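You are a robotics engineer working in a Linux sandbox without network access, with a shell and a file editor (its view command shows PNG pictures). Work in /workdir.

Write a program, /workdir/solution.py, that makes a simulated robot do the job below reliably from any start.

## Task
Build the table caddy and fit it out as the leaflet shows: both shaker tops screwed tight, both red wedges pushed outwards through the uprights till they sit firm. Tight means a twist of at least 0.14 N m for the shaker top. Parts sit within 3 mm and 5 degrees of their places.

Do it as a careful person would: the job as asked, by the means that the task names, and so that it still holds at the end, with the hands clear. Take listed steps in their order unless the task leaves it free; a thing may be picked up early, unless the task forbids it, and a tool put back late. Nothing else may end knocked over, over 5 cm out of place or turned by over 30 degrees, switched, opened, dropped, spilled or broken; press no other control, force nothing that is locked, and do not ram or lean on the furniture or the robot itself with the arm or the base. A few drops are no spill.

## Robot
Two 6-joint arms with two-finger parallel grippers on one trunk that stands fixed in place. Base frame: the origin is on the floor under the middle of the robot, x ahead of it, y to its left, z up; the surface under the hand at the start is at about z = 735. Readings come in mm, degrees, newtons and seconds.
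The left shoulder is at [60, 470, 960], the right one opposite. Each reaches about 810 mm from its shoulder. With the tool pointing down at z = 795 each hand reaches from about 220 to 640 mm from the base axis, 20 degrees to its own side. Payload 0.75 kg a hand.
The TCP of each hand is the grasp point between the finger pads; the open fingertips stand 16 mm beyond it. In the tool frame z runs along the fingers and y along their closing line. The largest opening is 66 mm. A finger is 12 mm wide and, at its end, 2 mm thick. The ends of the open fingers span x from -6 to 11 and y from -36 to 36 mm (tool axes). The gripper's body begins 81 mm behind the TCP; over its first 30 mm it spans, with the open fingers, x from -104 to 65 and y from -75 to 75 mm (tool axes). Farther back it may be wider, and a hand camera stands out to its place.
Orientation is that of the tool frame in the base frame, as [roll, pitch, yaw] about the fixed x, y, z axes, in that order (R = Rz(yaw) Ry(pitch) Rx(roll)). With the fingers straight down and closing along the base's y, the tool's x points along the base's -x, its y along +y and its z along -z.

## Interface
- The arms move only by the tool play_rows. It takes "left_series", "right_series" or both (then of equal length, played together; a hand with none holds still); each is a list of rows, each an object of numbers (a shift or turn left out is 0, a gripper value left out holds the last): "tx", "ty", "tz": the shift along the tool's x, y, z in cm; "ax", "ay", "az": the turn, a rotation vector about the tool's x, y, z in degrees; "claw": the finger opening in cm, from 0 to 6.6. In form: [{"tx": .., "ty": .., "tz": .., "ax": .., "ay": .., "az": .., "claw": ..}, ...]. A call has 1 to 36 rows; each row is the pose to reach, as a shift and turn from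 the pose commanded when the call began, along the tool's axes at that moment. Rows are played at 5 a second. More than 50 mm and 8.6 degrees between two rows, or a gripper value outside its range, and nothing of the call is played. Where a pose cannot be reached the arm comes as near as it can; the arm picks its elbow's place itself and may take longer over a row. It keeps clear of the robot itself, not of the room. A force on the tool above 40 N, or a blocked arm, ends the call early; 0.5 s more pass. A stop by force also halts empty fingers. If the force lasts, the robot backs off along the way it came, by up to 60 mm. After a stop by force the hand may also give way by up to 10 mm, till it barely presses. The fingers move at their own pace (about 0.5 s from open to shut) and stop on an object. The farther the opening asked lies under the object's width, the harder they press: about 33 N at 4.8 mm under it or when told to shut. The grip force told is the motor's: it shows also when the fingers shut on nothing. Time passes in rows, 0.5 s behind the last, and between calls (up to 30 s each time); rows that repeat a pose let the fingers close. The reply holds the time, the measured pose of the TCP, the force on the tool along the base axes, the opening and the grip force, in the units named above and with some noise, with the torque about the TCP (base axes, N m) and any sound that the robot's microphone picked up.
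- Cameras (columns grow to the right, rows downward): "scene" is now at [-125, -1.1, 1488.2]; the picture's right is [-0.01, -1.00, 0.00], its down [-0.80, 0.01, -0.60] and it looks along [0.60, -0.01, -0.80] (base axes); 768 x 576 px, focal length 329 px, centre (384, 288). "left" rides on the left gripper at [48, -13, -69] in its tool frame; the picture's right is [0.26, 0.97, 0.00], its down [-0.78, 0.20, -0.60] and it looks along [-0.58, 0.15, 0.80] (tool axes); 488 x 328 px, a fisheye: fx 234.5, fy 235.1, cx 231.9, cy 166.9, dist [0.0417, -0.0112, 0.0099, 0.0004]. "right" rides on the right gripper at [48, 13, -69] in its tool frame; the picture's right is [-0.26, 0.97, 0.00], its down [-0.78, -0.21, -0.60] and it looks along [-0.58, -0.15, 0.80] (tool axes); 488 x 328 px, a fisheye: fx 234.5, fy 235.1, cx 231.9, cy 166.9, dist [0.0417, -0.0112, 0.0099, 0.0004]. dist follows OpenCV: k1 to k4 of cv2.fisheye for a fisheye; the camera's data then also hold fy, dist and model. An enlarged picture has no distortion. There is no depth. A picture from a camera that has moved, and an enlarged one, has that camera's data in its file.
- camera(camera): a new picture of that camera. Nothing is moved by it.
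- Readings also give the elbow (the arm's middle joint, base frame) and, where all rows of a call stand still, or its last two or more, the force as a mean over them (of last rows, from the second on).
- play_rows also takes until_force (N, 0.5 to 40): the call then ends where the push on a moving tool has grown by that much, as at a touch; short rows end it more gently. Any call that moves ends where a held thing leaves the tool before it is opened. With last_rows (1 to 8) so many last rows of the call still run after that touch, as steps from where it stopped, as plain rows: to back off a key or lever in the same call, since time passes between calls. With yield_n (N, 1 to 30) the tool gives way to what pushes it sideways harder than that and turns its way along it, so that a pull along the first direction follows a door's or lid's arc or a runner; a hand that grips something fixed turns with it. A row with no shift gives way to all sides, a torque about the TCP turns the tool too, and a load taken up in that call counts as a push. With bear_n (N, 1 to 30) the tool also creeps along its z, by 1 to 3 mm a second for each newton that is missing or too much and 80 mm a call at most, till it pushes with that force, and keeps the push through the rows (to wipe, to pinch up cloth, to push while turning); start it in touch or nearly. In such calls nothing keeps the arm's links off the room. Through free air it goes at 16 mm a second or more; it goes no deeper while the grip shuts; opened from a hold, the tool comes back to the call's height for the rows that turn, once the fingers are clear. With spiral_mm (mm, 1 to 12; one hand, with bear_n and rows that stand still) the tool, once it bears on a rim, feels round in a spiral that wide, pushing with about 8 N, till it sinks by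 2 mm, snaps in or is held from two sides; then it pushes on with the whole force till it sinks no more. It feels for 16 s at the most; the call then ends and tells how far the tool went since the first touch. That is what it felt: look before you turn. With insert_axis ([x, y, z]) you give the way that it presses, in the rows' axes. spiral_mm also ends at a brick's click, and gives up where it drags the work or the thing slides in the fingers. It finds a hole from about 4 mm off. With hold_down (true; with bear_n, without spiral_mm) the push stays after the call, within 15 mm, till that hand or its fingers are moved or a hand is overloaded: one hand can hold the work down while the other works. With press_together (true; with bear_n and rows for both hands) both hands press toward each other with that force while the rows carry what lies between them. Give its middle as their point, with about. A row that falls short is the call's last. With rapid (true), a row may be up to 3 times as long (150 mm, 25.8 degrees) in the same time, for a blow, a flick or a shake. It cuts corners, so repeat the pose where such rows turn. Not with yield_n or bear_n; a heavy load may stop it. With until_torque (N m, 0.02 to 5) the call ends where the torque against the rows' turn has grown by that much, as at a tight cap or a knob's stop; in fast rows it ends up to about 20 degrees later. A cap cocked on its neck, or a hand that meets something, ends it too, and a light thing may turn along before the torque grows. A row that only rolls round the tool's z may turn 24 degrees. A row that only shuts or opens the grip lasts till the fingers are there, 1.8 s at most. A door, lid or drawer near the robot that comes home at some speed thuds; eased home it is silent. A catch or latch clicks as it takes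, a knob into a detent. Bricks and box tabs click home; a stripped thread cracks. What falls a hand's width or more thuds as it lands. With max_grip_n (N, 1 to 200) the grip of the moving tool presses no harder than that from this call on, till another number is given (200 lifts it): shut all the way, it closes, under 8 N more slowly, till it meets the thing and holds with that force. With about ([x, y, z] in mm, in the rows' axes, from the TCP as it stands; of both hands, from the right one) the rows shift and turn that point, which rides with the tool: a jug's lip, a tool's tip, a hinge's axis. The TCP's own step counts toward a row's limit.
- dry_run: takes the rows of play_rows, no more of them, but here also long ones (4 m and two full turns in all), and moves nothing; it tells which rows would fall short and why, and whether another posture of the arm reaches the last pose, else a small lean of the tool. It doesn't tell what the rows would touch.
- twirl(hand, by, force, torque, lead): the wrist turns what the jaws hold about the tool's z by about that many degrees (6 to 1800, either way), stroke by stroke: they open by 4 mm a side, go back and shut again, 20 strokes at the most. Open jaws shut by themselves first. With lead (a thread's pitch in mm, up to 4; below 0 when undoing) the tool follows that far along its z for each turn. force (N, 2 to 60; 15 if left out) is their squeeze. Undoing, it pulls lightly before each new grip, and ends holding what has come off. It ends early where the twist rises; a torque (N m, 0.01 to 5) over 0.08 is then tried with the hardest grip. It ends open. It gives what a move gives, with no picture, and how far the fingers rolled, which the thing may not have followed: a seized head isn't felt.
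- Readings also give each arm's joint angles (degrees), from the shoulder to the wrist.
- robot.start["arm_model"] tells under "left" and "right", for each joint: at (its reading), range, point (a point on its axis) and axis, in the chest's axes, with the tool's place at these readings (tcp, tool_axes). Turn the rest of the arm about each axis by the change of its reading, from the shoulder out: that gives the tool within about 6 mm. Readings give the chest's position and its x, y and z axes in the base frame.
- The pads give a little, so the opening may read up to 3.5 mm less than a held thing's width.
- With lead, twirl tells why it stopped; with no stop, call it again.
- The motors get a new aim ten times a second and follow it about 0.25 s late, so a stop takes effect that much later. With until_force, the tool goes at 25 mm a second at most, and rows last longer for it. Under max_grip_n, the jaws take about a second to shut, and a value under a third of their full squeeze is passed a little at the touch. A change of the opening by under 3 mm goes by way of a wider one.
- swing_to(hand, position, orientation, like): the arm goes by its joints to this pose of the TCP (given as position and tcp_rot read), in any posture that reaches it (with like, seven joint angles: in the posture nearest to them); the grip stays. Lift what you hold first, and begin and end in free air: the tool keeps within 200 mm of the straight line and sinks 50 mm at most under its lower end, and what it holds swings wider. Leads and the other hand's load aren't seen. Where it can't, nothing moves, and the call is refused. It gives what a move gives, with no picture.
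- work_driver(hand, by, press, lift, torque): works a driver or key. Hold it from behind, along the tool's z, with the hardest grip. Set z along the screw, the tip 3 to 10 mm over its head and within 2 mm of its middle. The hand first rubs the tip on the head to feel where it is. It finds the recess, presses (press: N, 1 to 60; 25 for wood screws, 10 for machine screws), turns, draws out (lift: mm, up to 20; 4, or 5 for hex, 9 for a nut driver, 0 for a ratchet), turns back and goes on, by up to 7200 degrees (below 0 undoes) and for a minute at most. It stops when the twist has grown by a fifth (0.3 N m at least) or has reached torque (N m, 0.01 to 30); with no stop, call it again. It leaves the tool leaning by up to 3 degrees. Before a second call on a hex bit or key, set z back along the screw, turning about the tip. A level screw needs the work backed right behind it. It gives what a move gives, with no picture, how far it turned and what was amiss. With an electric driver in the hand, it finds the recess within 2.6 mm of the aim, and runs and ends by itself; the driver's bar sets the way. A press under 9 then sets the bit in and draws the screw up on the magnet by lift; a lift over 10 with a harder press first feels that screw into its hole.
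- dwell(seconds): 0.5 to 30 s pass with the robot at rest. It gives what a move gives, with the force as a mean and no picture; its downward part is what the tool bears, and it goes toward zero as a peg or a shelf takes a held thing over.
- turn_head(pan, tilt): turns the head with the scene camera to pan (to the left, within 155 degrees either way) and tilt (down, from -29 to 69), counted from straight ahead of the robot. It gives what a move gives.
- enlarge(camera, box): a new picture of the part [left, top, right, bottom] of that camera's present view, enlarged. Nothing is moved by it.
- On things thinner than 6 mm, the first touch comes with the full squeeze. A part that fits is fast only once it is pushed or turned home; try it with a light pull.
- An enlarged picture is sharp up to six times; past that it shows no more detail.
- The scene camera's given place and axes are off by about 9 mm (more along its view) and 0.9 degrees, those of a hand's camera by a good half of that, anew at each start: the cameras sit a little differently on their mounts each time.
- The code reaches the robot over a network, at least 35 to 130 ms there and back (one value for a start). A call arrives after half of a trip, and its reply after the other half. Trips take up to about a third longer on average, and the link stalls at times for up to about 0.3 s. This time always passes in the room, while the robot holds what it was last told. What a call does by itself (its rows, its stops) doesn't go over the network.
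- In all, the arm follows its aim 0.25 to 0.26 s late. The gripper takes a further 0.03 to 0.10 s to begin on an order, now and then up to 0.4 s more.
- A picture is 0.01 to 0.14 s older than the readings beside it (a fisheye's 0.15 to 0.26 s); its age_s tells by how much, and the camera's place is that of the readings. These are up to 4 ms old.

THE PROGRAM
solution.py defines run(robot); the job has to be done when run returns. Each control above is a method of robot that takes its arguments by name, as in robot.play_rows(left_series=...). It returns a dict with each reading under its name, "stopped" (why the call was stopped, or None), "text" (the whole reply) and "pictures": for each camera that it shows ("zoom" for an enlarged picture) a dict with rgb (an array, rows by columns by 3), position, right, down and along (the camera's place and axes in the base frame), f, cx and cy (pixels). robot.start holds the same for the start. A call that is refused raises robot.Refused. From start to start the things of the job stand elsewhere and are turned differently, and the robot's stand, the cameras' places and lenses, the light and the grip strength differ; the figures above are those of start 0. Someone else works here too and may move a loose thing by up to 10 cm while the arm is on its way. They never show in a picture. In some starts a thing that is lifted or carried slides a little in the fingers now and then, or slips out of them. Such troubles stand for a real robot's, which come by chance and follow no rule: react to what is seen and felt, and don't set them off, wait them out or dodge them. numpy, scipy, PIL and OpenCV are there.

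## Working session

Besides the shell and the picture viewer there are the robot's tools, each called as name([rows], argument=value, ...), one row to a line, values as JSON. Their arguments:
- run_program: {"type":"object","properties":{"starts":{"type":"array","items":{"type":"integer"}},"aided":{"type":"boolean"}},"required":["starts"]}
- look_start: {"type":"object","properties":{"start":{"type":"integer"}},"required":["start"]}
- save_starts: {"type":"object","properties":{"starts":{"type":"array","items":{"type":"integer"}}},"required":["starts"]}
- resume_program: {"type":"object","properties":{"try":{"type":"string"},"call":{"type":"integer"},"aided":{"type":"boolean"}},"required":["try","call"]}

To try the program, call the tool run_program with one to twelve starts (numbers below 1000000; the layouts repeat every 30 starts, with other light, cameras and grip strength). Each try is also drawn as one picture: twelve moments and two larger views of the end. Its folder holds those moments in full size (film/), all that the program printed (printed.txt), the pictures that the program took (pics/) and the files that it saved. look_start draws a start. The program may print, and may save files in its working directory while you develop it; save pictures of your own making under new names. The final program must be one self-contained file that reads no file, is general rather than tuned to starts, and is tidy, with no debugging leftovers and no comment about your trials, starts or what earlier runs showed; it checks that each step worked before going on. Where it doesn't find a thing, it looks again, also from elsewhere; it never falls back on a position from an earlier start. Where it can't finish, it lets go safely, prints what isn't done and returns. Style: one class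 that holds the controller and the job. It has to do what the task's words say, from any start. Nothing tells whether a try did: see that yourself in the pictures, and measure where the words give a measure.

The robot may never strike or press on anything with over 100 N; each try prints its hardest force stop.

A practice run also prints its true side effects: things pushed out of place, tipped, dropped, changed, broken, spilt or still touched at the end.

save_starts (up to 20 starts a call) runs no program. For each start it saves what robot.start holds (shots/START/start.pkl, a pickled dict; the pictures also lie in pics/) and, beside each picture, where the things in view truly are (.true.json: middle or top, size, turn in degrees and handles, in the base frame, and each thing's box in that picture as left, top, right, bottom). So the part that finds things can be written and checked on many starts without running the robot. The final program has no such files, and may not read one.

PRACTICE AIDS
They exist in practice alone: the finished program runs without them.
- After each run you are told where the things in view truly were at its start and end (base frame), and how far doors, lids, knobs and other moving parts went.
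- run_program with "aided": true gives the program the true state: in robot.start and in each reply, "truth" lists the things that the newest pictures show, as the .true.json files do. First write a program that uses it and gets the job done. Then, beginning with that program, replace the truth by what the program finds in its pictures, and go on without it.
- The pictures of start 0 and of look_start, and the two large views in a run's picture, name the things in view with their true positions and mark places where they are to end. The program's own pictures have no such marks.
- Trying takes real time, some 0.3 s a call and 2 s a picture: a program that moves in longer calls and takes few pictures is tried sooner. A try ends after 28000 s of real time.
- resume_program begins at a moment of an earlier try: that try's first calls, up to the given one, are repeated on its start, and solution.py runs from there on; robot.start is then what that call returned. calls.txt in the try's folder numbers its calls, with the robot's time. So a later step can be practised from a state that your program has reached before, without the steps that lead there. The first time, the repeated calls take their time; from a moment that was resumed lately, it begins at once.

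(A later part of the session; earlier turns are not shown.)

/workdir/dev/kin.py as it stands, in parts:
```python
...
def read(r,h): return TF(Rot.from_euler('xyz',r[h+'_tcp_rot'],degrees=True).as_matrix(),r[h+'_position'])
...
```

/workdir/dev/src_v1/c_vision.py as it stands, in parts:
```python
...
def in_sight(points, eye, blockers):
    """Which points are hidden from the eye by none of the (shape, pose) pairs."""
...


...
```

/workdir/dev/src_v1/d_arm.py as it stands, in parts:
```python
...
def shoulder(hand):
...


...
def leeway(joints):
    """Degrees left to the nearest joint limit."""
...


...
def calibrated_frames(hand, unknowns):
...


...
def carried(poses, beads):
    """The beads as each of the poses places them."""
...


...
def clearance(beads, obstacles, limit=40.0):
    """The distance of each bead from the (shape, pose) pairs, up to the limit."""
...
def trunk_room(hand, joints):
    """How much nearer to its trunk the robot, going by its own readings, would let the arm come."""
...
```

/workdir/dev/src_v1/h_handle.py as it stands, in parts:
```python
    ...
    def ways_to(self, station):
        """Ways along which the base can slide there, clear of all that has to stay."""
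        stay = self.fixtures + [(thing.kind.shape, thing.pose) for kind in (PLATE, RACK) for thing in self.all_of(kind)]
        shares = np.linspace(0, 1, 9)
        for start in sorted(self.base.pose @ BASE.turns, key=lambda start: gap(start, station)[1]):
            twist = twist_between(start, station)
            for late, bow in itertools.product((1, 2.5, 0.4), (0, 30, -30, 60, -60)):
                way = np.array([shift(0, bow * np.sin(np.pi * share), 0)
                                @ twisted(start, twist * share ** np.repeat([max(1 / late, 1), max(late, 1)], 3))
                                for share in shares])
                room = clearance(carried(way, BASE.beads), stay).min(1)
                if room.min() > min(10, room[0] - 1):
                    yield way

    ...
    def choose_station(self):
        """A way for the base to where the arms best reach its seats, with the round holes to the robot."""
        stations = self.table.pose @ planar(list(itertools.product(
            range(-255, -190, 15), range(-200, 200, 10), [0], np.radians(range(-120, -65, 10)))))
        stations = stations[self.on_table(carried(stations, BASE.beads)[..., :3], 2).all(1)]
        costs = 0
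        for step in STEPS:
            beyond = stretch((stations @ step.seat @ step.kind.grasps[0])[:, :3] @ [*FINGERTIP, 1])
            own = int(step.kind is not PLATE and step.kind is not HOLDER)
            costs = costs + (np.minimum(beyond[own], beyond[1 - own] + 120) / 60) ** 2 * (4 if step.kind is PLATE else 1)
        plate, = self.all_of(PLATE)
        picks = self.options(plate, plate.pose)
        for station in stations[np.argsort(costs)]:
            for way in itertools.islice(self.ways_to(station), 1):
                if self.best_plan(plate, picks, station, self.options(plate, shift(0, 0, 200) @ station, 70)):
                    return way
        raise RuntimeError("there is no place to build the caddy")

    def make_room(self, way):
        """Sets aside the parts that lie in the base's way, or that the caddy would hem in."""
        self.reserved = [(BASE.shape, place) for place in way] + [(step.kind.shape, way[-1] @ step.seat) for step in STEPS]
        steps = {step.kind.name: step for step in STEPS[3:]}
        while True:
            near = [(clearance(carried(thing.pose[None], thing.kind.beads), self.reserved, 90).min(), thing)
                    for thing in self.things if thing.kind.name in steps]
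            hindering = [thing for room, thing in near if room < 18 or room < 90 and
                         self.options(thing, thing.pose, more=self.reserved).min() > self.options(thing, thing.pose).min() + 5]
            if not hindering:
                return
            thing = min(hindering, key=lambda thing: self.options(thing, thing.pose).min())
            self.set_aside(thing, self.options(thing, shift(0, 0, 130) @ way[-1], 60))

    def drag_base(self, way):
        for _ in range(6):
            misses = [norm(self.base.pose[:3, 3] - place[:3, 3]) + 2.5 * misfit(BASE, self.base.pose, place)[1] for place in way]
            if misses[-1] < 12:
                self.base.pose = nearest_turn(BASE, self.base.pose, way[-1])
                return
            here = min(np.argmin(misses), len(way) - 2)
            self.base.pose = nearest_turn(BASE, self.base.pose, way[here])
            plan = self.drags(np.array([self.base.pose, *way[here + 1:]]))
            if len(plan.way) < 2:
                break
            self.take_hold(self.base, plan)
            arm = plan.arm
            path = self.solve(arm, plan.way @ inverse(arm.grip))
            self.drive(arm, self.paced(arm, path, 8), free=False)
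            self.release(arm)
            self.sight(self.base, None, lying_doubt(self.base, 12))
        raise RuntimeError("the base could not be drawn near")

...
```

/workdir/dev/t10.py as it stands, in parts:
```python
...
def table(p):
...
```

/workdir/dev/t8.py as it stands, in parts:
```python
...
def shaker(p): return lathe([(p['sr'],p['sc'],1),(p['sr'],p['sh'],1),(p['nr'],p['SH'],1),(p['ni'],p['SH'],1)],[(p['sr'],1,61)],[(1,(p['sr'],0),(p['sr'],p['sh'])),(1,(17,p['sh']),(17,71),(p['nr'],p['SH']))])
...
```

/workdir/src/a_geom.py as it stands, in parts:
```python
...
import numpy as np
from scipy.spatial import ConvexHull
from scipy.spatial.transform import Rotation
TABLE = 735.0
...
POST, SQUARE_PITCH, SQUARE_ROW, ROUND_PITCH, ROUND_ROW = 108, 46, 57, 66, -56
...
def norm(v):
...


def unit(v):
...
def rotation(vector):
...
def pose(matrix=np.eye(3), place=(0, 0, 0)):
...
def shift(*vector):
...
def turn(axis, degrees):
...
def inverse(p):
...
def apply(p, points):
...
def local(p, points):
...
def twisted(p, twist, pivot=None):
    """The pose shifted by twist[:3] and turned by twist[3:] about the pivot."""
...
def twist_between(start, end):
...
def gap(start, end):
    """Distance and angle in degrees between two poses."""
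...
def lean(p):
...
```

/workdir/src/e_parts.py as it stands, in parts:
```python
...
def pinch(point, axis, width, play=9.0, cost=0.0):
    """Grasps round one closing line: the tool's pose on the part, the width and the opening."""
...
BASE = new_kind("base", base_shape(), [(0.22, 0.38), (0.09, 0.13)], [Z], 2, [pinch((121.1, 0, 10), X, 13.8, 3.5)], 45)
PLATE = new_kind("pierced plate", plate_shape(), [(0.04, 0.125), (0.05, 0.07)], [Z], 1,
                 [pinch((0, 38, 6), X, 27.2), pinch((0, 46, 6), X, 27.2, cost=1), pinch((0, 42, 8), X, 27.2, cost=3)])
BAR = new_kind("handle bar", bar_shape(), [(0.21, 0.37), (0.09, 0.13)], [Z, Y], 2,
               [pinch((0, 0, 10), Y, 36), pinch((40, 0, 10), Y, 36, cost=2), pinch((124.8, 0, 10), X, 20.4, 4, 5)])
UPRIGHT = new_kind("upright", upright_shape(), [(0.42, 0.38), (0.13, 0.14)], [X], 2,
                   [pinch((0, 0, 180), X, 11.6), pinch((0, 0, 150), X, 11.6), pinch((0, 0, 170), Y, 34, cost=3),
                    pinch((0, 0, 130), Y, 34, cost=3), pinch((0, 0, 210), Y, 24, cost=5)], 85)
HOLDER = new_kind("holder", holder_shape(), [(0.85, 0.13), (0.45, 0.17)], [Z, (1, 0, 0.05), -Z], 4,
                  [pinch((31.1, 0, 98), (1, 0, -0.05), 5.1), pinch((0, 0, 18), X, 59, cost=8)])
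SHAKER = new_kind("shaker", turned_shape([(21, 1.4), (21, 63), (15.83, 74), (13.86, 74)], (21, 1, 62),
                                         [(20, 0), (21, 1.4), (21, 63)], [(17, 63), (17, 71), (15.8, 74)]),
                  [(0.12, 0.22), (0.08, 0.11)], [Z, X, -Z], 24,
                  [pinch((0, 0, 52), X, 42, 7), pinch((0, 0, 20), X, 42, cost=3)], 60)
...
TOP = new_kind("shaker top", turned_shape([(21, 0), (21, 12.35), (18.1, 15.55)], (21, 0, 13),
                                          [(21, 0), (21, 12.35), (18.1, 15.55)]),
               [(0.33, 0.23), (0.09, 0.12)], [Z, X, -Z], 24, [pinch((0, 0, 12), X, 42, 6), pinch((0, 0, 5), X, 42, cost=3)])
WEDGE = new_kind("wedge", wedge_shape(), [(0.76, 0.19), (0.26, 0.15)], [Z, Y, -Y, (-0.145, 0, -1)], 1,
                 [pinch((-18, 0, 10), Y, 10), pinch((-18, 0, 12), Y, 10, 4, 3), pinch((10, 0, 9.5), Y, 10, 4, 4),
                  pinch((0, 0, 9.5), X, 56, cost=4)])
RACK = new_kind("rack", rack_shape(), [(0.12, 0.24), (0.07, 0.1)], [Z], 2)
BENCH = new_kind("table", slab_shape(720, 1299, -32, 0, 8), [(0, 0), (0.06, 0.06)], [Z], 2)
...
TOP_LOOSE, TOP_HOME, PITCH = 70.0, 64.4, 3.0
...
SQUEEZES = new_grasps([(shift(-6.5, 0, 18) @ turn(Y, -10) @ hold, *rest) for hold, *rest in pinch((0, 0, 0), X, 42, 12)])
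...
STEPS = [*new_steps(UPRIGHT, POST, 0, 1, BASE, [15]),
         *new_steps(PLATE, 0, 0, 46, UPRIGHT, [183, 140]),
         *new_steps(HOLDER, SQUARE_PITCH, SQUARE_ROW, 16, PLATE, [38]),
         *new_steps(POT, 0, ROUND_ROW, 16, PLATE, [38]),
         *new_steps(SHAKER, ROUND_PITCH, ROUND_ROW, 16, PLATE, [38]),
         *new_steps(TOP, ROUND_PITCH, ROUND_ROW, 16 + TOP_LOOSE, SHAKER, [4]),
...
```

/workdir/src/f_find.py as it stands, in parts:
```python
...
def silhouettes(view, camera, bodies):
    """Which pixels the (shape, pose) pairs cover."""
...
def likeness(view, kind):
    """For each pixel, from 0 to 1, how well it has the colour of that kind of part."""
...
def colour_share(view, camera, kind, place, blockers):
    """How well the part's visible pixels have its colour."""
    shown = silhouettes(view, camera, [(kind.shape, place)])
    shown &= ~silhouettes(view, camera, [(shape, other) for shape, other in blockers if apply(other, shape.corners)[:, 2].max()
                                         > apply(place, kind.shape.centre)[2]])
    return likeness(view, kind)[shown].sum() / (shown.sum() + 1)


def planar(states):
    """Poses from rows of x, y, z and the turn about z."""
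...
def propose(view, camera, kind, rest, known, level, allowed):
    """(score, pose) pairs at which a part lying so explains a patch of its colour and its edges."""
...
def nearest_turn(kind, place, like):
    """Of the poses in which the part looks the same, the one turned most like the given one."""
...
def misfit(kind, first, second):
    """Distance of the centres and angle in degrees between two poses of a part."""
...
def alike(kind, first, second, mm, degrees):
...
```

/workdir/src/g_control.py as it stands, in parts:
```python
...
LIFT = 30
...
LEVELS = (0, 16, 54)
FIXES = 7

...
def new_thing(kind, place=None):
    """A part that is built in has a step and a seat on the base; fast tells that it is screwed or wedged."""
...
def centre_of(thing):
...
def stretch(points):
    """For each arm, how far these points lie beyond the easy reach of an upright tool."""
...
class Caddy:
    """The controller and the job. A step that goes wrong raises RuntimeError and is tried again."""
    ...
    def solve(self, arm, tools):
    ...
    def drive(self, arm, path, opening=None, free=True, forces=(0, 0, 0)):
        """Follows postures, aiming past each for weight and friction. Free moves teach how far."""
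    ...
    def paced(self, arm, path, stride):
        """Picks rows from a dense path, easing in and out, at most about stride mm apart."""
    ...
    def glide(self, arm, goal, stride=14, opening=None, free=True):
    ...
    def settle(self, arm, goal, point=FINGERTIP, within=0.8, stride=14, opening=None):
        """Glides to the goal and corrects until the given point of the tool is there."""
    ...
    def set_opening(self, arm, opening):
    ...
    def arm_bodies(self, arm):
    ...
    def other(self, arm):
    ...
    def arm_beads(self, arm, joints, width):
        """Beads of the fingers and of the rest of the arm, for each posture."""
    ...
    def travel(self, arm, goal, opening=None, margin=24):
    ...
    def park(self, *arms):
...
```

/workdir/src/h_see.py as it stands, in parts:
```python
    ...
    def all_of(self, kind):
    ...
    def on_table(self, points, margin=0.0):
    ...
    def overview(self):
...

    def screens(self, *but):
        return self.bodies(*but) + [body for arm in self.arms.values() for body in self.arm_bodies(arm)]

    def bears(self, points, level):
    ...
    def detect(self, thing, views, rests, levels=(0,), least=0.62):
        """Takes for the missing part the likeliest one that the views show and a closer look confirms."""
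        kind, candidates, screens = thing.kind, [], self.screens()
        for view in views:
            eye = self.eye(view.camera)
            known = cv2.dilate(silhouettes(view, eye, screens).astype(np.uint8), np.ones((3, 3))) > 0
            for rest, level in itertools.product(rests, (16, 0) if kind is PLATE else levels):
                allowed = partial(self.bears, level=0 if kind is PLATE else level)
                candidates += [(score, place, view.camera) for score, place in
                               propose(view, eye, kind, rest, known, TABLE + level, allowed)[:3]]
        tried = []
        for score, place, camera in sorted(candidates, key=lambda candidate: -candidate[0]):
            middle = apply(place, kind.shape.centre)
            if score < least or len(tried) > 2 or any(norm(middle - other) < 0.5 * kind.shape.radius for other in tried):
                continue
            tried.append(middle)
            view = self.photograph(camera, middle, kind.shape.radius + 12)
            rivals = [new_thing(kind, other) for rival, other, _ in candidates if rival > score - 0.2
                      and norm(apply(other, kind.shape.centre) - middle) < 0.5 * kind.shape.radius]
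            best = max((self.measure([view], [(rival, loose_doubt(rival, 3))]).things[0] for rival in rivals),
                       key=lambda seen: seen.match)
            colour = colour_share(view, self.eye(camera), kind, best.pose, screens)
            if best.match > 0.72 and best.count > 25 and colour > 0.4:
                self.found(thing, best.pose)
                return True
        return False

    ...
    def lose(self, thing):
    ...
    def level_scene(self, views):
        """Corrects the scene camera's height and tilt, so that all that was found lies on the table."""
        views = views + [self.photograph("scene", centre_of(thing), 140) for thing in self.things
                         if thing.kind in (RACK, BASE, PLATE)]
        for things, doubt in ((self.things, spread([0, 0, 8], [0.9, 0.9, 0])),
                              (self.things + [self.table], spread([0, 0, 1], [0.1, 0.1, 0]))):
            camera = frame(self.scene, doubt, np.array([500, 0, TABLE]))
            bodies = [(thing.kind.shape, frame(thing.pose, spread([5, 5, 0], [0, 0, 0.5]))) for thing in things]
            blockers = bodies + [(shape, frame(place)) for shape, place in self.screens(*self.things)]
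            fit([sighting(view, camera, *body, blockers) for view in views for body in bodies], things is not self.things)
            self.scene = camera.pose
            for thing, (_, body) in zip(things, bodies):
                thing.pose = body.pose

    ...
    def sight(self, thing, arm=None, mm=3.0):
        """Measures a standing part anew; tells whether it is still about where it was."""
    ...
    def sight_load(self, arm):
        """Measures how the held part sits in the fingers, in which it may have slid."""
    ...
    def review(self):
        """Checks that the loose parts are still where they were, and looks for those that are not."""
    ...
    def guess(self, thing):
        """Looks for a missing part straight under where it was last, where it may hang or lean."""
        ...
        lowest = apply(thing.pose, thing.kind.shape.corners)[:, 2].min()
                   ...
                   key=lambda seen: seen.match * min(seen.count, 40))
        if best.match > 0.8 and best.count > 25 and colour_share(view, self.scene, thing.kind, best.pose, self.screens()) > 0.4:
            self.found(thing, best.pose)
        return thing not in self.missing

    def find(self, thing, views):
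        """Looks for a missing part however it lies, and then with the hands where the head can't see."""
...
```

```bash
cd /workdir && python3 - <<'E'
s=open('src/h_see.py').read()
a=s.index("        kind, candidates, screens ="); b=s.index("        tried = []")
s=s[:a]+'''        kind, candidates = thing.kind, []
        for view, level in itertools.product(views, (16, 0) if kind is PLATE else levels):
            eye = self.eye(view.camera)
            known = cv2.dilate(silhouettes(view, eye, self.screens(TABLE + level + 3)).astype(np.uint8), np.ones((3, 3))) > 0
            allowed = partial(self.bears, level=0 if kind is PLATE else level)
            candidates += [(score, place, view.camera) for rest in rests
                           for score, place in propose(view, eye, kind, rest, known, TABLE + level, allowed)[:3]]
'''+s[b:]
s=s.replace('''    def screens(self, *but):
        return self.bodies(*but) + [body for arm in self.arms.values() for body in self.arm_bodies(arm)]
''','''    def screens(self, height, *but):
        """All that reaches above that height and so may hide what lies there."""
        bodies = self.bodies(*but) + [body for arm in self.arms.values() for body in self.arm_bodies(arm)]
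        return [(shape, place) for shape, place in bodies if apply(place, shape.corners)[:, 2].max() > height]

    def convincing(self, view, seen, least):
        """Whether a fitted part has enough of its edges, and its colour, in the view."""
        kind = seen.thing.kind
        screens = self.screens(apply(seen.pose, kind.shape.centre)[2])
        return seen.match > least and seen.count > 25 and colour_share(view, self.eye(view.camera), kind, seen.pose, screens) > 0.4
''').replace("self.screens(*self.things)","self.screens(0, *self.things)")
s=s.replace('''            colour = colour_share(view, self.eye(camera), kind, best.pose, screens)
            if best.match > 0.72 and best.count > 25 and colour > 0.4:
''','''            if self.convincing(view, best, 0.72):
''').replace('''        if best.match > 0.8 and best.count > 25 and colour_share(view, self.scene, thing.kind, best.pose, self.screens()) > 0.4:
''','''        if self.convincing(view, best, 0.8):
''')
open('src/h_see.py','w').write(s)
s=open('src/f_find.py').read()
a=s.index("    shown = silhouettes(view, camera, [(kind"); b=s.index("    return likeness(view, kind)[shown]")
s=s[:a]+"    shown = silhouettes(view, camera, [(kind.shape, place)]) & ~silhouettes(view, camera, blockers)\n"+s[b:]
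open('src/f_find.py','w').write(s)
E
cat > src/i_handle.py <<'E'

    # ------------------------------------------------------------ planning grasps

    def grasp_costs(self, arm, thing, place, rise, more, grasps):
        """The cost of each grasp on each like turn of a part at that place; infinite where it is of no use."""
        kind = thing.kind
        tools = place @ kind.turns @ grasps.holds[:, None]
        costs = np.full(tools.shape[:2], np.inf)
        which, turns = np.nonzero(tools[..., 2, 2] < 0.1)
        tools = tools[which, turns]
        stages = np.array([tools @ shift(0, 0, -back) for back in (0, 20, kind.stand_off)] + [shift(0, 0, rise) @ tools])
        joints = self.solve(arm, stages)
        spare = leeway(joints).min(0)
        cost = (grasps.costs[which] + (np.arccos(np.clip(-tools[:, 2, 2], -1, 1)) / 0.5) ** 2
                + np.maximum(12 - spare, 0) / 6)
        usable = np.flatnonzero((spare > 0) & (np.ptp(joints, axis=0).max(1) < 1.3))
        obstacles = [*self.bodies(thing), *more, (BENCH.shape, self.table.pose)]
        for postures in joints:
            fingers, rest = (clearance(beads, obstacles, 16).min(1)
                             for beads in self.arm_beads(arm, postures[usable], grasps.openings[which[usable]]))
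            rest = np.minimum(rest, trunk_room(arm.hand, postures[usable]))
            cost[usable] += np.maximum(5 - fingers, 0) / 2 + (16 - rest) / 8
            usable = usable[(fingers > 1) & (rest > 4)]
        costs[which[usable], turns[usable]] = cost[usable]
        return costs

    def options(self, thing, place, rise=LIFT, more=(), grasps=None):
        return np.array([self.grasp_costs(arm, thing, place, rise, more, grasps or thing.kind.grasps)
                         for arm in self.arms.values()])

    def seat_options(self, thing, step, station, grasps=None):
        seat, entry = station @ step.seat, shift(step.entries[0] * step.way)
        return self.options(thing, seat, 0, (), grasps) / 2 + self.options(thing, seat @ entry, LIFT, (), grasps) / 2

    def new_plan(self, thing, side, grasps, which, twin):
        return Record(arm=list(self.arms.values())[side], hold=grasps.holds[which], width=grasps.widths[which],
                      opening=grasps.openings[which], turn=thing.kind.turns[twin], stand_off=thing.kind.stand_off)

    def best_plan(self, thing, picks, place, sets, grasps=None):
        """The cheapest arm and grasp that serve both to pick the part and to set it at that place, if any."""
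        total = picks.min(2) + sets.min(2)
        side, which = np.unravel_index(total.argmin(), total.shape)
        if np.isinf(total[side, which]):
            return None
        plan = self.new_plan(thing, side, grasps or thing.kind.grasps, which, picks[side, which].argmin())
        plan.cost, plan.place = total[side, which], place @ thing.kind.turns[sets[side, which].argmin()]
        return plan

    def spots(self, thing, rest, hands):
        """Free places on the table for a part lying so, the handiest for those pairs of arms first."""
        spots = self.table.pose @ planar(self.random.uniform([-350, -640, 0, 0], [100, 640, 0, 2 * np.pi], (3000, 4))) @ rest
        spots = spots[self.on_table(carried(spots, thing.kind.shape.corners[::3]), 25).all(1)]
        room = clearance(carried(spots, thing.kind.beads), self.bodies(thing) + self.reserved, 70).min(1)
        centres = spots[:, :3] @ [*thing.kind.shape.centre, 1]
        costs = ((70 - room) / 15 + norm(centres - centre_of(thing)) / 300
                 + 4 * ~in_sight(centres, self.scene[:3, 3], self.bodies(thing) + self.reserved)
                 + sum((stretch(centres)[able].min(0) / 70) ** 2 for able in hands))
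        order = [k for k in np.argsort(costs) if room[k] > 22][:150]
        return zip(spots[order], costs[order])

    # ------------------------------------------------------------ handling

    def reach(self, thing, plan):
        """Brings the open fingers round a part."""
        arm = plan.arm
        thing.pose = thing.pose @ plan.turn
        self.travel(arm, thing.pose @ plan.hold @ shift(0, 0, -plan.stand_off), plan.opening)
        planned = thing.pose
        if not self.sight(thing, arm) or not alike(thing.kind, thing.pose, planned, 10, 10):
            raise RuntimeError(f"the {thing.kind.name} is not where it was")
        arm.plan = plan
        self.settle(arm, thing.pose @ plan.hold @ shift(0, 0, -19))
        self.glide(arm, thing.pose @ plan.hold, 8, free=False)
        if gap(self.tool(arm), thing.pose @ plan.hold)[0] > 5:
            raise RuntimeError(f"the fingers don't get round the {thing.kind.name}")

    def shut(self, arm):
        self.set_opening(arm, 0)
        if not -4.5 < arm.width - arm.plan.width < 3:
            raise RuntimeError(f"the {arm.hand} hand missed its grasp")

    def take_hold(self, thing, plan):
        arm = plan.arm
        self.park(self.other(arm))
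        self.reach(thing, plan)
        self.shut(arm)
        arm.load, arm.grip, plan.origin = thing, inverse(self.tool(arm)) @ thing.pose, thing.pose

    def pick(self, thing, plan, rise=LIFT):
        self.take_hold(thing, plan)
        self.glide(plan.arm, shift(0, 0, rise) @ self.tool(plan.arm), 10)
        self.sight_load(plan.arm)

    def release(self, arm):
        """Opens the fingers and draws them back the way they came."""
        plan, arm.plan, arm.load = arm.plan, None, None
        self.set_opening(arm, max(plan.opening, arm.width + 6))
        self.glide(arm, self.tool(arm) @ shift(0, 0, -plan.stand_off))

    def set_down(self, arm, place):
        thing = arm.load
        self.travel(arm, shift(0, 0, LIFT) @ place @ inverse(arm.grip))
        self.sight_load(arm)
        self.glide(arm, shift(0, 0, -2) @ place @ inverse(arm.grip), 8, free=False)
        self.release(arm)
        thing.pose = place
        if not self.sight(thing, arm):
            raise RuntimeError(f"the {thing.kind.name} did not stay where it was put")

    def set_aside(self, thing, wanted):
        """Moves a part to a free place from which one of the wanted grasps can take it, or else turns it over."""
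        picks, plans = self.options(thing, thing.pose), []
        if np.isinf(picks).all() or np.isinf(wanted).all():
            raise RuntimeError(f"the {thing.kind.name} can't be grasped")
        hands = [np.isfinite(costs).any((1, 2)) for costs in (picks, wanted)]
        for rest in thing.kind.rests:
            righted = rest[2, 2] > thing.pose[2, 2] + 0.5
            for spot, cost in self.spots(thing, rest, hands):
                sets = self.options(thing, spot, more=self.reserved)
                plan, sequel = self.best_plan(thing, picks, spot, sets), self.best_plan(thing, sets, spot, wanted)
                if plan and (sequel or righted):
                    plans.append((cost + plan.cost + (sequel.cost if sequel else 500), plan))
                if sum(cost < 500 for cost, _ in plans) >= 10:
                    break
            if any(cost < 500 for cost, _ in plans):
                break
        if not plans:
            raise RuntimeError(f"there is no place to set the {thing.kind.name} down")
        plan = min(plans, key=lambda pair: pair[0])[1]
        self.pick(thing, plan)
        self.set_down(plan.arm, plan.place)

    def rub(self, arm, goal, way):
        """Circles round the goal with a light push, so that the load finds its way in."""
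        across, middle = unit(np.cross(way, X if abs(way[2]) > 0.7 else Z)), centre_of(arm.load)
        tools = [twisted(goal, np.r_[2.5 * rotation(angle * way) @ across, 0.012 * np.sin(2 * angle) * Z], middle)
                 for angle in np.linspace(0, 3 * np.pi, 13)]
        self.drive(arm, self.solve(arm, np.array(tools + [goal])), free=False)

    def ease(self, arm, goal, way):
        """Moves the load along the way to the goal, rubbing where it catches."""
        def left():
            return (goal - self.tool(arm))[:3, 3] @ way

        def stage(length):
            return shift(min(length - left(), 0) * way) @ goal

        rubs = 0
        while rubs < 2:
            before = left()
            self.glide(arm, stage(26), 4 if before < 15 else 8, free=False)
            if left() < 5:
                return
            if before - left() < 16:
                rubs += 1
                self.rub(arm, stage(6), way)
E
cat > src/j_job.py <<'E'

    # ------------------------------------------------------------ the base

    def ways_to(self, station):
        """Ways along which the base can slide there, clear of all that has to stay."""
        stay = self.fixtures + [(thing.kind.shape, thing.pose) for thing in self.things if thing.kind in (PLATE, RACK)]
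        shares = np.linspace(0, 1, 9)
        for start in sorted(self.base.pose @ BASE.turns, key=lambda start: gap(start, station)[1]):
            twist = twist_between(start, station)
            for late, bow in itertools.product((1, 2.5, 0.4), (0, 30, -30, 60, -60)):
                way = np.array([shift(0, bow * np.sin(np.pi * share), 0)
                                @ twisted(start, twist * share ** np.repeat([max(1 / late, 1), max(late, 1)], 3))
                                for share in shares])
                room = clearance(carried(way, BASE.beads), stay).min(1)
                if room[-1] < 12:
                    return
                if room.min() > min(10, room[0] - 1):
                    yield way

    def workable(self, station):
        """Whether the arms can bring the plate to a base that stands there, and tighten both tops."""
        plate, = self.all_of(PLATE)
        if not self.best_plan(plate, self.options(plate, plate.pose), station, self.seat_options(plate, STEPS[2], station)):
            return False
        for step in [step for step in STEPS if step.kind is SHAKER]:
            others = [(other.kind.shape, station @ other.seat) for other in STEPS
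                      if other.kind not in (BAR, WEDGE) and norm(other.seat[:2, 3] - step.seat[:2, 3]) > 1]
            if not self.pair_of_holds(station @ step.seat, others + self.fixtures, 15):
                return False
        return True

    def choose_station(self):
        """A way for the base to where the arms best reach its seats, with the round holes to the robot."""
        left, right = (apply(calibrated_frames(hand, arm.unknowns)[1], shoulder(hand)) for hand, arm in self.arms.items())
        chest = planar([*(left + right)[:2] / 2, TABLE, np.arctan2(right[0] - left[0], left[1] - right[1])])
        states = np.array(list(itertools.product(range(335, 400, 12), range(-200, 200, 10), [0], np.radians(range(-110, -65, 10)))))
        stations, costs = chest @ planar(states), ((states[:, 0] - 370) / 25) ** 2
        for step in STEPS:
            beyond = stretch((stations @ step.seat @ step.kind.grasps.holds[0])[:, :3] @ [*FINGERTIP, 1])
            own = int(step.kind not in (PLATE, HOLDER))
            costs += (np.minimum(beyond[own], beyond[1 - own] + 120) / 60) ** 2 * (4 if step.kind is PLATE else 1)
        stations = stations[np.argsort(costs)]
        for station in stations[self.on_table(carried(stations, BASE.beads)[..., :3], 4).all(1)]:
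            way = next(self.ways_to(station), None)
            if way is not None and self.workable(station):
                return way
        raise RuntimeError("there is no place to build the caddy")

    def make_room(self, way):
        """Sets aside the parts that lie in the base's way, or that the caddy would hem in."""
        self.reserved = [(BASE.shape, place) for place in way] + [(step.kind.shape, way[-1] @ step.seat) for step in STEPS]
        for _ in range(10):
            near = [(clearance(carried(thing.pose[None], thing.kind.beads), self.reserved, 90).min(), thing)
                    for thing in self.things if thing.kind not in (BASE, PLATE, RACK, UPRIGHT)]
            hindering = [thing for room, thing in near if room < 18 or room < 90 and
                         self.options(thing, thing.pose, more=self.reserved).min() > self.options(thing, thing.pose).min() + 5]
            if not hindering:
                return
            thing = min(hindering, key=lambda thing: self.options(thing, thing.pose).min())
            self.set_aside(thing, self.options(thing, shift(0, 0, 130) @ way[-1], 60))
            self.review()

    def drag(self, way):
        """Slides the base along the way as far as one grasp can take it."""
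        costs = np.cumsum([self.options(self.base, place, 0) for place in way], 0)
        tools = way[:, None, None] @ BASE.turns @ BASE.grasps.holds[:, None]
        joints = np.stack([self.solve(arm, tools) for arm in self.arms.values()], 1)
        costs[1:][np.maximum.accumulate(np.abs(np.diff(joints, axis=0)).max(-1)) > 1] = np.inf
        count = np.isfinite(costs).any((1, 2, 3)).sum()
        if count < 2:
            raise RuntimeError("the base can't be grasped")
        side, which, twin = np.unravel_index(costs[count - 1].argmin(), costs.shape[1:])
        plan = self.new_plan(self.base, side, BASE.grasps, which, twin)
        self.take_hold(self.base, plan)
        path = self.solve(plan.arm, way[:count] @ plan.turn @ inverse(plan.arm.grip))
        self.drive(plan.arm, self.paced(plan.arm, path, 8), free=False)
        self.release(plan.arm)
        if not self.sight(self.base, plan.arm, 8):
            raise RuntimeError("the base did not follow")

    def place_base(self):
        """Draws the base to where the arms can build on it."""
        self.review()
        for thing in [thing for thing in self.missing if thing.kind in (BASE, PLATE, HOLDER, BAR)]:
            self.find(thing, self.overview())
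        way = self.choose_station()
        self.make_room(way)
        for _ in range(6):
            misses = [norm(self.base.pose[:3, 3] - place[:3, 3]) + 2.5 * misfit(BASE, self.base.pose, place)[1] for place in way]
            here = min(np.argmin(misses), len(way) - 2)
            self.base.pose = nearest_turn(BASE, self.base.pose, way[here])
            if misses[-1] < 6 or misses[-1] < 20 and self.workable(self.base.pose):
                self.reserved = [(step.kind.shape, self.base.pose @ step.seat) for step in STEPS]
                self.base_near = True
                return
            self.drag(np.array([self.base.pose, *way[here + 1:]]))
        raise RuntimeError("the base could not be drawn near")

    # ------------------------------------------------------------ building

    def occupant(self, step):
        return next((thing for thing in self.things if thing.step is step), None)

    def guides(self, step):
        """The built-in parts into or onto which that step's part goes."""
        things = [thing for thing in self.all_of(step.guide) if thing.seat is not None]
        return [thing for thing in things if thing.seat[0, 3] * step.seat[0, 3] >= 0]

    def in_line(self, step, seat, distance):
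        """The pose so far before the seat that is in line with the guides as they were measured."""
        goal, guides = self.base.pose @ seat @ shift(distance * step.way), self.guides(step)
        if not guides or step.guide is PLATE and distance < 5:
            return goal
        points = apply(goal, [guide.seat[0, 3] * (len(guides) - 1) * seat[0, :3] for guide in guides])
        moves = np.array([apply(guide.pose @ inverse(self.base.pose @ guide.seat), point) - point
                          for guide, point in zip(guides, points)]) * [1, 1, 0]
        spin = np.cross(points[-1] - points[0], moves[-1] - moves[0]) / (2 * POST) ** 2
        return twisted(goal, np.r_[moves.mean(0), spin])

    def short_of(self, thing, step):
        """How far a part is before its seat, and how far beside the way to it."""
        offset = local(self.base.pose @ step.seat, thing.pose[:3, 3])
        distance = offset @ unit(step.way)
        return distance, norm(offset - distance * unit(step.way))

    def entered(self, thing, step):
        distance, aside = self.short_of(thing, step)
        return (-12 < distance < max(step.entries[0] - 2, 3) and aside < 9
                and misfit(thing.kind, thing.pose, self.base.pose @ step.seat)[1] < 20)

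    def fit_in(self, arm, step, seat):
        """Threads the load past each of its entries and on to its seat."""
        thing, way = arm.load, -unit((self.base.pose @ seat)[:3, :3] @ step.way)

        def tool_at(distance):
            return self.in_line(step, seat, distance) @ inverse(arm.grip)

        def past(entry):
            return self.short_of(thing, step)[0] < max(entry - 3, step.stop + 5)

        for entry in step.entries:
            if entry != step.entries[0] and not past(entry + 12):
                self.ease(arm, tool_at(entry + 5), way)
            for _ in itertools.takewhile(lambda _: not past(entry), range(4)):
                self.settle(arm, tool_at(entry + 6), arm.grip[:3, 3], 1.5)
                self.sight_load(arm)
                self.settle(arm, tool_at(entry + 3), arm.grip[:3, 3])
                self.ease(arm, tool_at(max(entry - 9, step.stop)), way)
                self.sight_load(arm)
            if not past(entry):
                raise RuntimeError(f"the {step.name} does not go in")
        for _ in itertools.takewhile(lambda _: not past(0), range(3)):
            if step.guide is PLATE:
                self.ease(arm, tool_at(4), way)
                self.sight_load(arm)
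                self.settle(arm, tool_at(2), arm.grip[:3, 3])
            self.ease(arm, tool_at(step.stop), way)
            self.sight_load(arm)

    def choose(self, step):
        """A part for the step and how to grasp it; if need be, one is first laid out anew."""
        things, seat = [thing for thing in self.all_of(step.kind) if thing.step is None], self.base.pose @ step.seat
        sets = self.seat_options(things[0], step, self.base.pose)
        for _ in range(4):
            picks = [self.options(thing, thing.pose) for thing in things]
            plans = [(thing, self.best_plan(thing, pick, seat, sets)) for thing, pick in zip(things, picks)]
            if any(plan for _, plan in plans):
                return min([pair for pair in plans if pair[1]], key=lambda pair: pair[1].cost)
            self.set_aside(things[np.argmin([pick.min() for pick in picks])], sets)
        raise RuntimeError(f"no grasp brings the {step.name} to its place")

    def enrol(self, thing, step):
        """Counts a part as built in if it sits well; a wedge need only have entered."""
        slack = 0.3 * self.tries[step.name]
        seat = self.base.pose @ step.seat
        if (self.entered(thing, step) and self.short_of(thing, step)[1] < 3 + slack and lean(thing.pose) < 6
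                if step.kind in (TOP, WEDGE) else alike(thing.kind, thing.pose, seat, 2.1 + slack, 3.3 + slack)):
            thing.step, thing.seat = step, inverse(self.base.pose) @ nearest_turn(thing.kind, seat, thing.pose)
        return thing.step is step

    def install(self, step):
        """Puts in the step's part, or sets right one that has got stuck or sits askew."""
        self.review()
        if all(thing.step for thing in self.all_of(step.kind)):
            self.find(next(thing for thing in self.missing if thing.kind is step.kind), self.overview())
        thing = next((thing for thing in self.all_of(step.kind) if thing.step is None and self.entered(thing, step)), None)
        if thing is None:
            thing, plan = self.choose(step)
            seat = inverse(self.base.pose) @ plan.place
            self.pick(thing, plan)
            self.travel(plan.arm, shift(0, 0, LIFT - 6) @ self.in_line(step, seat, step.entries[0] + 6) @ inverse(plan.arm.grip))
        elif self.sight(thing) and self.enrol(thing, step):
            return
        else:
            picks = self.options(thing, thing.pose, 5)
            plan = self.best_plan(thing, picks, thing.pose, picks + self.options(
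                thing, nearest_turn(thing.kind, self.base.pose @ step.seat, thing.pose), 5))
            if plan is None:
                raise RuntimeError(f"the {step.name} sits askew and can't be grasped")
            self.take_hold(thing, plan)
            seat = nearest_turn(thing.kind, step.seat, inverse(self.base.pose) @ thing.pose)
        self.sight_load(plan.arm)
        self.fit_in(plan.arm, step, seat)
        self.release(plan.arm)
        if not (self.sight(thing, plan.arm, 2) and self.enrol(thing, step)):
            raise RuntimeError(f"the {step.name} does not sit right")

    # ------------------------------------------------------------ screwing

    def holds_round(self, arm, point, tilts, sweep, obstacles):
        """Tool poses at that point of a round part from which the hand can sweep so many steps of 5 degrees."""
        tools = (shift(point) @ np.array([turn(Z, angle) for angle in range(0, 360, 5)])
                 @ np.array([DOWN @ turn(Y, tilt) @ shift(-FINGERTIP) for tilt in tilts])[:, None])
        joints = self.solve(arm, np.array([tools, tools @ shift(0, 0, -TOP.stand_off)]))
        good = (leeway(joints).min(0) > 0) & (np.abs(joints[0] - joints[1]).max(-1) < 0.8)
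        room = np.where(good, 5 + leeway(joints[0]), -99)
        for postures in joints[:, good]:
            fingers, rest = (clearance(beads, obstacles, 20).min(1) for beads in self.arm_beads(arm, postures, SCREW_OPENING))
            room[good] = np.min([room[good], fingers + 4, rest, trunk_room(arm.hand, postures) + 1], 0)
        room = np.min([np.roll(room, k, 1) for k in range(sweep + 1)], 0)
        room[np.abs(joints[0] - np.roll(joints[0], sweep, 1)).max(-1) > 0.15 * sweep + 0.1] = -99
        rows, columns = np.nonzero(room > 5)
        beads = [part for k in {0, sweep} for fingers, rest in [self.arm_beads(arm, joints[0][rows, columns - k], SCREW_OPENING)]
                 for part in (fingers[:, np.tile(FINGER_BEADS[:, 2] < -5, 2)], rest)]
        return Record(arm=arm, tools=tools[rows, columns], beads=np.concatenate(beads, 1),
                      merits=np.minimum(room[rows, columns], 13) - np.abs(tilts)[rows] / (12 if sweep else 40))

    def pair_of_holds(self, shaker, obstacles, least):
        """(arm, tool pose) for a hand on a shaker at that pose and for one on its top, at least so far apart."""
        best, obstacles = (-np.inf, None), obstacles + [(BENCH.shape, self.table.pose)]
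        for holder, turner in itertools.permutations(self.arms.values()):
            holds = self.holds_round(holder, shaker[:3, 3] + 53 * Z, [-70, -65, -60, -55, 50, 55, 60, 65, 70], 0, obstacles)
            turns = self.holds_round(turner, shaker[:3, 3] + (TOP_HOME + 12) * Z, [-40, -30, -20, 20, 30], 4, obstacles)
            flat = turns.beads.reshape(-1, 4)
            for tool, beads, merit in zip(holds.tools, holds.beads, holds.merits) if len(flat) else ():
                gaps = (cdist(flat[:, :3], beads[:, :3]) - flat[:, 3:] - beads[:, 3]).reshape(len(turns.tools), -1).min(1)
                merits = np.where(gaps > least, np.minimum(gaps, 18) + turns.merits + merit, -np.inf)
                if merits.max() > best[0]:
                    best = merits.max(), [(holder, tool), (turner, turns.tools[merits.argmax()])]
        return best[1]

    def clasp(self, thing, arm, tool):
        """Grasps a shaker or its top with the tool turned so, and returns the hold on its upright axis."""
        hold = shift(-thing.pose[:3, 3]) @ tool
        self.travel(arm, tool @ shift(0, 0, -TOP.stand_off), SCREW_OPENING)
        if not self.sight(thing, arm, 1):
            raise RuntimeError(f"the {thing.kind.name} is not where it was")
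        arm.plan = Record(opening=SCREW_OPENING, width=42, stand_off=TOP.stand_off)
        self.settle(arm, shift(thing.pose[:3, 3]) @ hold @ shift(0, 0, -19))
        self.settle(arm, shift(thing.pose[:3, 3]) @ hold)
        self.shut(arm)
        return hold

    def top_height(self, top, shaker, arm=None):
        """Measures how high a top is on its shaker."""
        if not self.sight(top, arm, 2):
            raise RuntimeError("the shaker top has come off")
        height = top.pose[2, 3] - shaker.pose[2, 3]
        top.seat[2, 3] = shaker.seat[2, 3] + height
        return height

    def run_down(self, top, shaker, height):
        """Screws a top down with one hand; pressing on it keeps the shaker from turning along."""
        obstacles = self.bodies(top, shaker) + [(BENCH.shape, self.table.pose)]
        holds = max((self.holds_round(arm, shaker.pose[:3, 3] + (TOP_HOME + 14) * Z, range(-30, 31, 10), STROKE // 5, obstacles)
                     for arm in self.arms.values()), key=lambda holds: holds.merits.max(initial=-99))
        if not len(holds.tools):
            raise RuntimeError("no hand can turn the shaker top")
        arm = holds.arm
        self.park(self.other(arm))
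        hold = self.clasp(top, arm, pose(holds.tools[holds.merits.argmax()], top.pose[:3, 3] + 12 * Z) @ shift(-FINGERTIP))
        angles = np.r_[0, 0, np.linspace(0, STROKE, 12), STROKE, STROKE]
        for stroke in range(int((height - TOP_HOME) / PITCH * 360 / STROKE) + 3):
            heights = np.maximum(height + 0.7 - (stroke * STROKE + angles) * PITCH / 360, TOP_HOME + 0.4)
            path = self.solve(arm, np.array([shift(shaker.pose[:3, 3] + z * Z) @ turn(Z, -angle) @ hold
                                             for z, angle in zip(heights, angles)]))
            if stroke:
                self.regrip(arm, path[2:-2])
            self.drive(arm, path, free=False, forces=np.outer([6, 12] + [16] * 12 + [9, 3], -Z))
        self.release(arm)
        top.pose = pose(top.pose, shaker.pose[:3, 3] + (TOP_HOME + 0.5) * Z)
        return self.top_height(top, shaker, arm)

    def regrip(self, arm, path):
        """Opens, goes back to the start of the stroke and shuts again."""
        self.set_opening(arm, SCREW_OPENING)
        self.drive(arm, path[::-1])
        self.settle(arm, self.tool(arm, path[0]), within=1.2)
        self.shut(arm)

    def tighten(self, top, shaker):
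        """Holds the shaker with one hand and turns the top with the other; tells whether it got tight."""
        pair = self.pair_of_holds(shaker.pose, self.bodies(top, shaker), 9)
        if not pair:
            raise RuntimeError("the hands can't hold the shaker and its top at once")
        (holder, tool), (turner, other_tool) = pair
        other_hold = shift(-shaker.pose[:3, 3] - TOP_HOME * Z) @ other_tool
        self.park(turner)
        self.clasp(shaker, holder, tool)
        hold = self.clasp(top, turner, shift(top.pose[:3, 3]) @ other_hold)
        path = self.solve(turner, shift(top.pose[:3, 3]) @ np.array([turn(Z, -angle) for angle in range(0, 21, 2)]) @ hold)
        for stroke in range(8):
            if stroke:
                self.regrip(turner, path[::2])
            twists = []
            for joints in itertools.takewhile(lambda _: max(twists, default=0) < FULL_TWIST, path[1:]):
                self.drive(turner, [joints], free=False)
                twists.append((self.reply[f"{turner.hand}_ft_torque"][2] - self.reply[f"{holder.hand}_ft_torque"][2]) / 2)
            if np.median(twists[-3:]) > TIGHT_TWIST:
                break
        self.release(turner)
        self.park(turner)
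        self.release(holder)
        return self.top_height(top, shaker, holder) < TOP_HOME + 1.5 and np.median(twists[-3:]) > TIGHT_TWIST

    def screw(self, step):
        top, (shaker,) = self.occupant(step), self.guides(step)
        height = top.pose[2, 3] - shaker.pose[2, 3]
        for _ in range(3):
            height = self.run_down(top, shaker, height)
            if height < TOP_HOME + 1.2:
                top.fast = self.tighten(top, shaker)
                return

    # ------------------------------------------------------------ wedging

    def drive_wedge(self, step):
        """Squeezes the wedge's head towards the upright, a millimetre at a time, till the grip meets resistance."""
        wedge = self.occupant(step)
        seated = new_thing(WEDGE, self.in_line(step, step.seat, 0))
        costs = self.options(wedge, seated.pose, 0, grasps=SQUEEZES)
        plan = self.best_plan(wedge, costs, seated.pose, costs, SQUEEZES)
        if plan is None:
            raise RuntimeError(f"no hand can push the {step.name} home")
        arm = plan.arm
        self.park(self.other(arm))
        self.travel(arm, seated.pose @ plan.hold @ shift(0, 0, -plan.stand_off), plan.opening)
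        if not self.sight(wedge, arm, 2):
            raise RuntimeError(f"the {step.name} is not where it was")
        arm.plan, goal = plan, self.in_line(step, step.seat, 0) @ plan.hold
        short = max(self.short_of(wedge, step)[0], 0)
        wide = self.in_line(step, step.seat, short / 2) @ plan.hold
        self.settle(arm, wide @ shift(0, 0, -15))
        self.settle(arm, wide)
        self.glide(arm, goal, opening=plan.width + 8, free=False)
        for opening in plan.width + np.array([3, 1, 0, -1, -2, -3, -4]):
            self.set_opening(arm, opening)
            if opening < plan.width and self.reply[f"{arm.hand}_grasp_force"] > FIRM:
                break
        firm = self.reply[f"{arm.hand}_grasp_force"] > FIRM
        self.release(arm)
        wedge.fast = self.sight(wedge, arm, 2) and self.short_of(wedge, step)[0] < (1 if firm else -2)

    # ------------------------------------------------------------ the whole job

    def check_caddy(self):
        """Looks the caddy over with the arms away; what has left its seat counts as not built in."""
        if not (self.sight(self.base) or self.sight(self.base, mm=25)):
            raise RuntimeError("the caddy is not where it was")
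        for thing in [thing for thing in self.things if thing.seat is not None]:
            if not self.sight(thing, mm=1.5):
                self.lose(thing)
            elif not alike(thing.kind, thing.pose, self.base.pose @ thing.seat, 5, 6):
                thing.step, thing.seat, thing.fast = None, None, False

    def inspect(self):
        self.park(*self.arms.values())
        self.check_caddy()
        self.inspected = all(self.occupant(step) for step in STEPS)

    def duties(self):
        """What is still to do, in the leaflet's order, as (words, action) pairs."""
        if not self.surveyed:
            yield "finding the parts", self.survey
        for arm in self.arms.values():
            if len(arm.fixes) < FIXES:
                yield f"calibrating the {arm.hand} arm", partial(self.calibrate, arm)
        if not self.base_near:
            yield "drawing the base near", self.place_base
        for step in STEPS:
            thing = self.occupant(step)
            if thing is None:
                yield step.name, partial(self.install, step)
            if step.kind in (TOP, WEDGE) and not (thing and thing.fast):
                yield f"fastening the {step.name}", partial(self.screw if step.kind is TOP else self.drive_wedge, step)
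        if not self.inspected:
            yield "checking the caddy", self.inspect

    def let_go(self, arm):
        """Leaves the load where the caddy bears it or else where it came from, and draws back."""
        if arm.load is not None and arm.width < arm.plan.width / 2:
            arm.load = None
        thing = arm.load
        if thing not in (None, self.base) and not any(self.entered(thing, step) for step in STEPS if step.kind is thing.kind):
            self.set_down(arm, arm.plan.origin)
        elif arm.plan is not None:
            self.release(arm)

    def recover(self):
        """Frees and parks the hands after a trouble, and sees what has become of the caddy."""
        arms = sorted(self.arms.values(), key=lambda arm: -self.tool(arm)[2, 3])
        for _, arm in itertools.product(range(3), arms):
            with suppress(*self.troubles):
                self.let_go(arm)
                self.park(arm)
        if self.base_near:
            with suppress(*self.troubles):
                self.check_caddy()

    def work(self):
        while duty := next(self.duties(), None):
            words, action = duty
            self.tries[words] += 1
            if self.tries[words] > PATIENCE:
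                break
            try:
                action()
            except self.troubles as trouble:
                print(f"{words}: {trouble}")
                self.recover()
        left = [words for words, _ in self.duties()]
        print(f"Not done: {', '.join(left)}." if left else "The caddy is built and fitted out.")
E
cat > src/z_run.py <<'E'


def run(robot):
    Caddy(robot).work()
E
sed -i 's/^FIXES = 7$/FIXES, PATIENCE = 7, 6\nSCREW_OPENING, STROKE = 51, 75\nTIGHT_TWIST, FULL_TWIST = 0.24, 0.36  # N m as read, well over the 0.14 asked and the joints'"'"' friction\nFIRM = 1.2  # N on a wedge'"'"'s head/' src/g_control.py
sed -i 's/^from scipy.spatial import ConvexHull/from scipy.spatial import ConvexHull\nfrom scipy.spatial.distance import cdist/' src/a_geom.py
python3 - <<'E'
s=open('/workdir/src/e_parts.py').read()
s=s.replace("pinch((0, 0, 5), X, 42, cost=3)])","pinch((0, 0, 5), X, 42, cost=3)], 45)")
open('/workdir/src/e_parts.py','w').write(s)
E
./show.sh 024_start0 30 75 200 | grep -A1 "drive . 1 contact" | grep -v "^--" | head -16
```

```text
[31] drive l 1 contact err [0.3 0.5 0 0.1 0.6 0.9] F [-5.7, 7.6, -1.6] T [-0.11, -0.23, 0.28] Tz -0.117 Tz0 -0.089 w 40.4
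[31] other [0.08, -0.05, -0.25] [-0.6, -0.8, 3.6]
[33] drive l 1 contact err [0.2 0.6 0 0.2 0.5 1.5] F [-5.9, 7.3, -1.3] T [-0.07, -0.11, 0.31] Tz -0.206 Tz0 -0.185 w 40.4
[33] other [0.17, -0.17, -0.3] [-1.4, -0.1, 2.9]
[35] drive l 1 contact err [0.2 0.7 0 0.2 0.5 1.7] F [-6.0, 6.9, -0.6] T [-0.09, -0.11, 0.34] Tz -0.228 Tz0 -0.206 w 40.3
[35] other [0.11, -0.13, -0.34] [-1.4, 0.4, 2.5]
[37] drive l 1 contact err [0.8 0.4 -0.1 0.5 0.5 1.2] F [-7.2, 9.0, 0.5] T [-0.11, -0.14, 0.32] Tz -0.193 Tz0 -0.169 w 40.3
[37] other [0.1, -0.01, -0.24] [0.7, 1.6, 1.9]
[39] drive l 1 contact err [0.8 0.5 -0.1 0.2 0.5 1.3] F [-7.4, 8.9, -0.8] T [-0.01, -0.14, 0.34] Tz -0.230 Tz0 -0.205 w 40.3
[39] other [0.01, -0.06, -0.27] [0.8, 0.5, 2.7]
[41] drive l 1 contact err [1 0.3 -0.1 0.3 0.5 1.6] F [-7.2, 8.7, -0.4] T [-0.12, -0.1, 0.36] Tz -0.240 Tz0 -0.218 w 40.3
[41] other [0.06, 0.01, -0.22] [0.5, 1.3, 2.5]
[43] drive l 1 contact err [1 0.2 -0.1 0.3 0.7 2.1] F [-7.2, 9.8, -0.4] T [-0.04, -0.14, 0.47] Tz -0.337 Tz0 -0.306 w 40.1
[43] other [-0.05, -0.04, -0.44] [0.3, 1.2, 2.9]
[45] drive l 1 contact err [1.2 0 0.4 0.6 1.1 2.5] F [-7.0, 9.4, -1.1] T [-0.06, -0.15, 0.56] Tz -0.406 Tz0 -0.371 w 40.1
[45] other [0.0, 0.0, -0.45] [0.2, 1.2, 2.8]
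```

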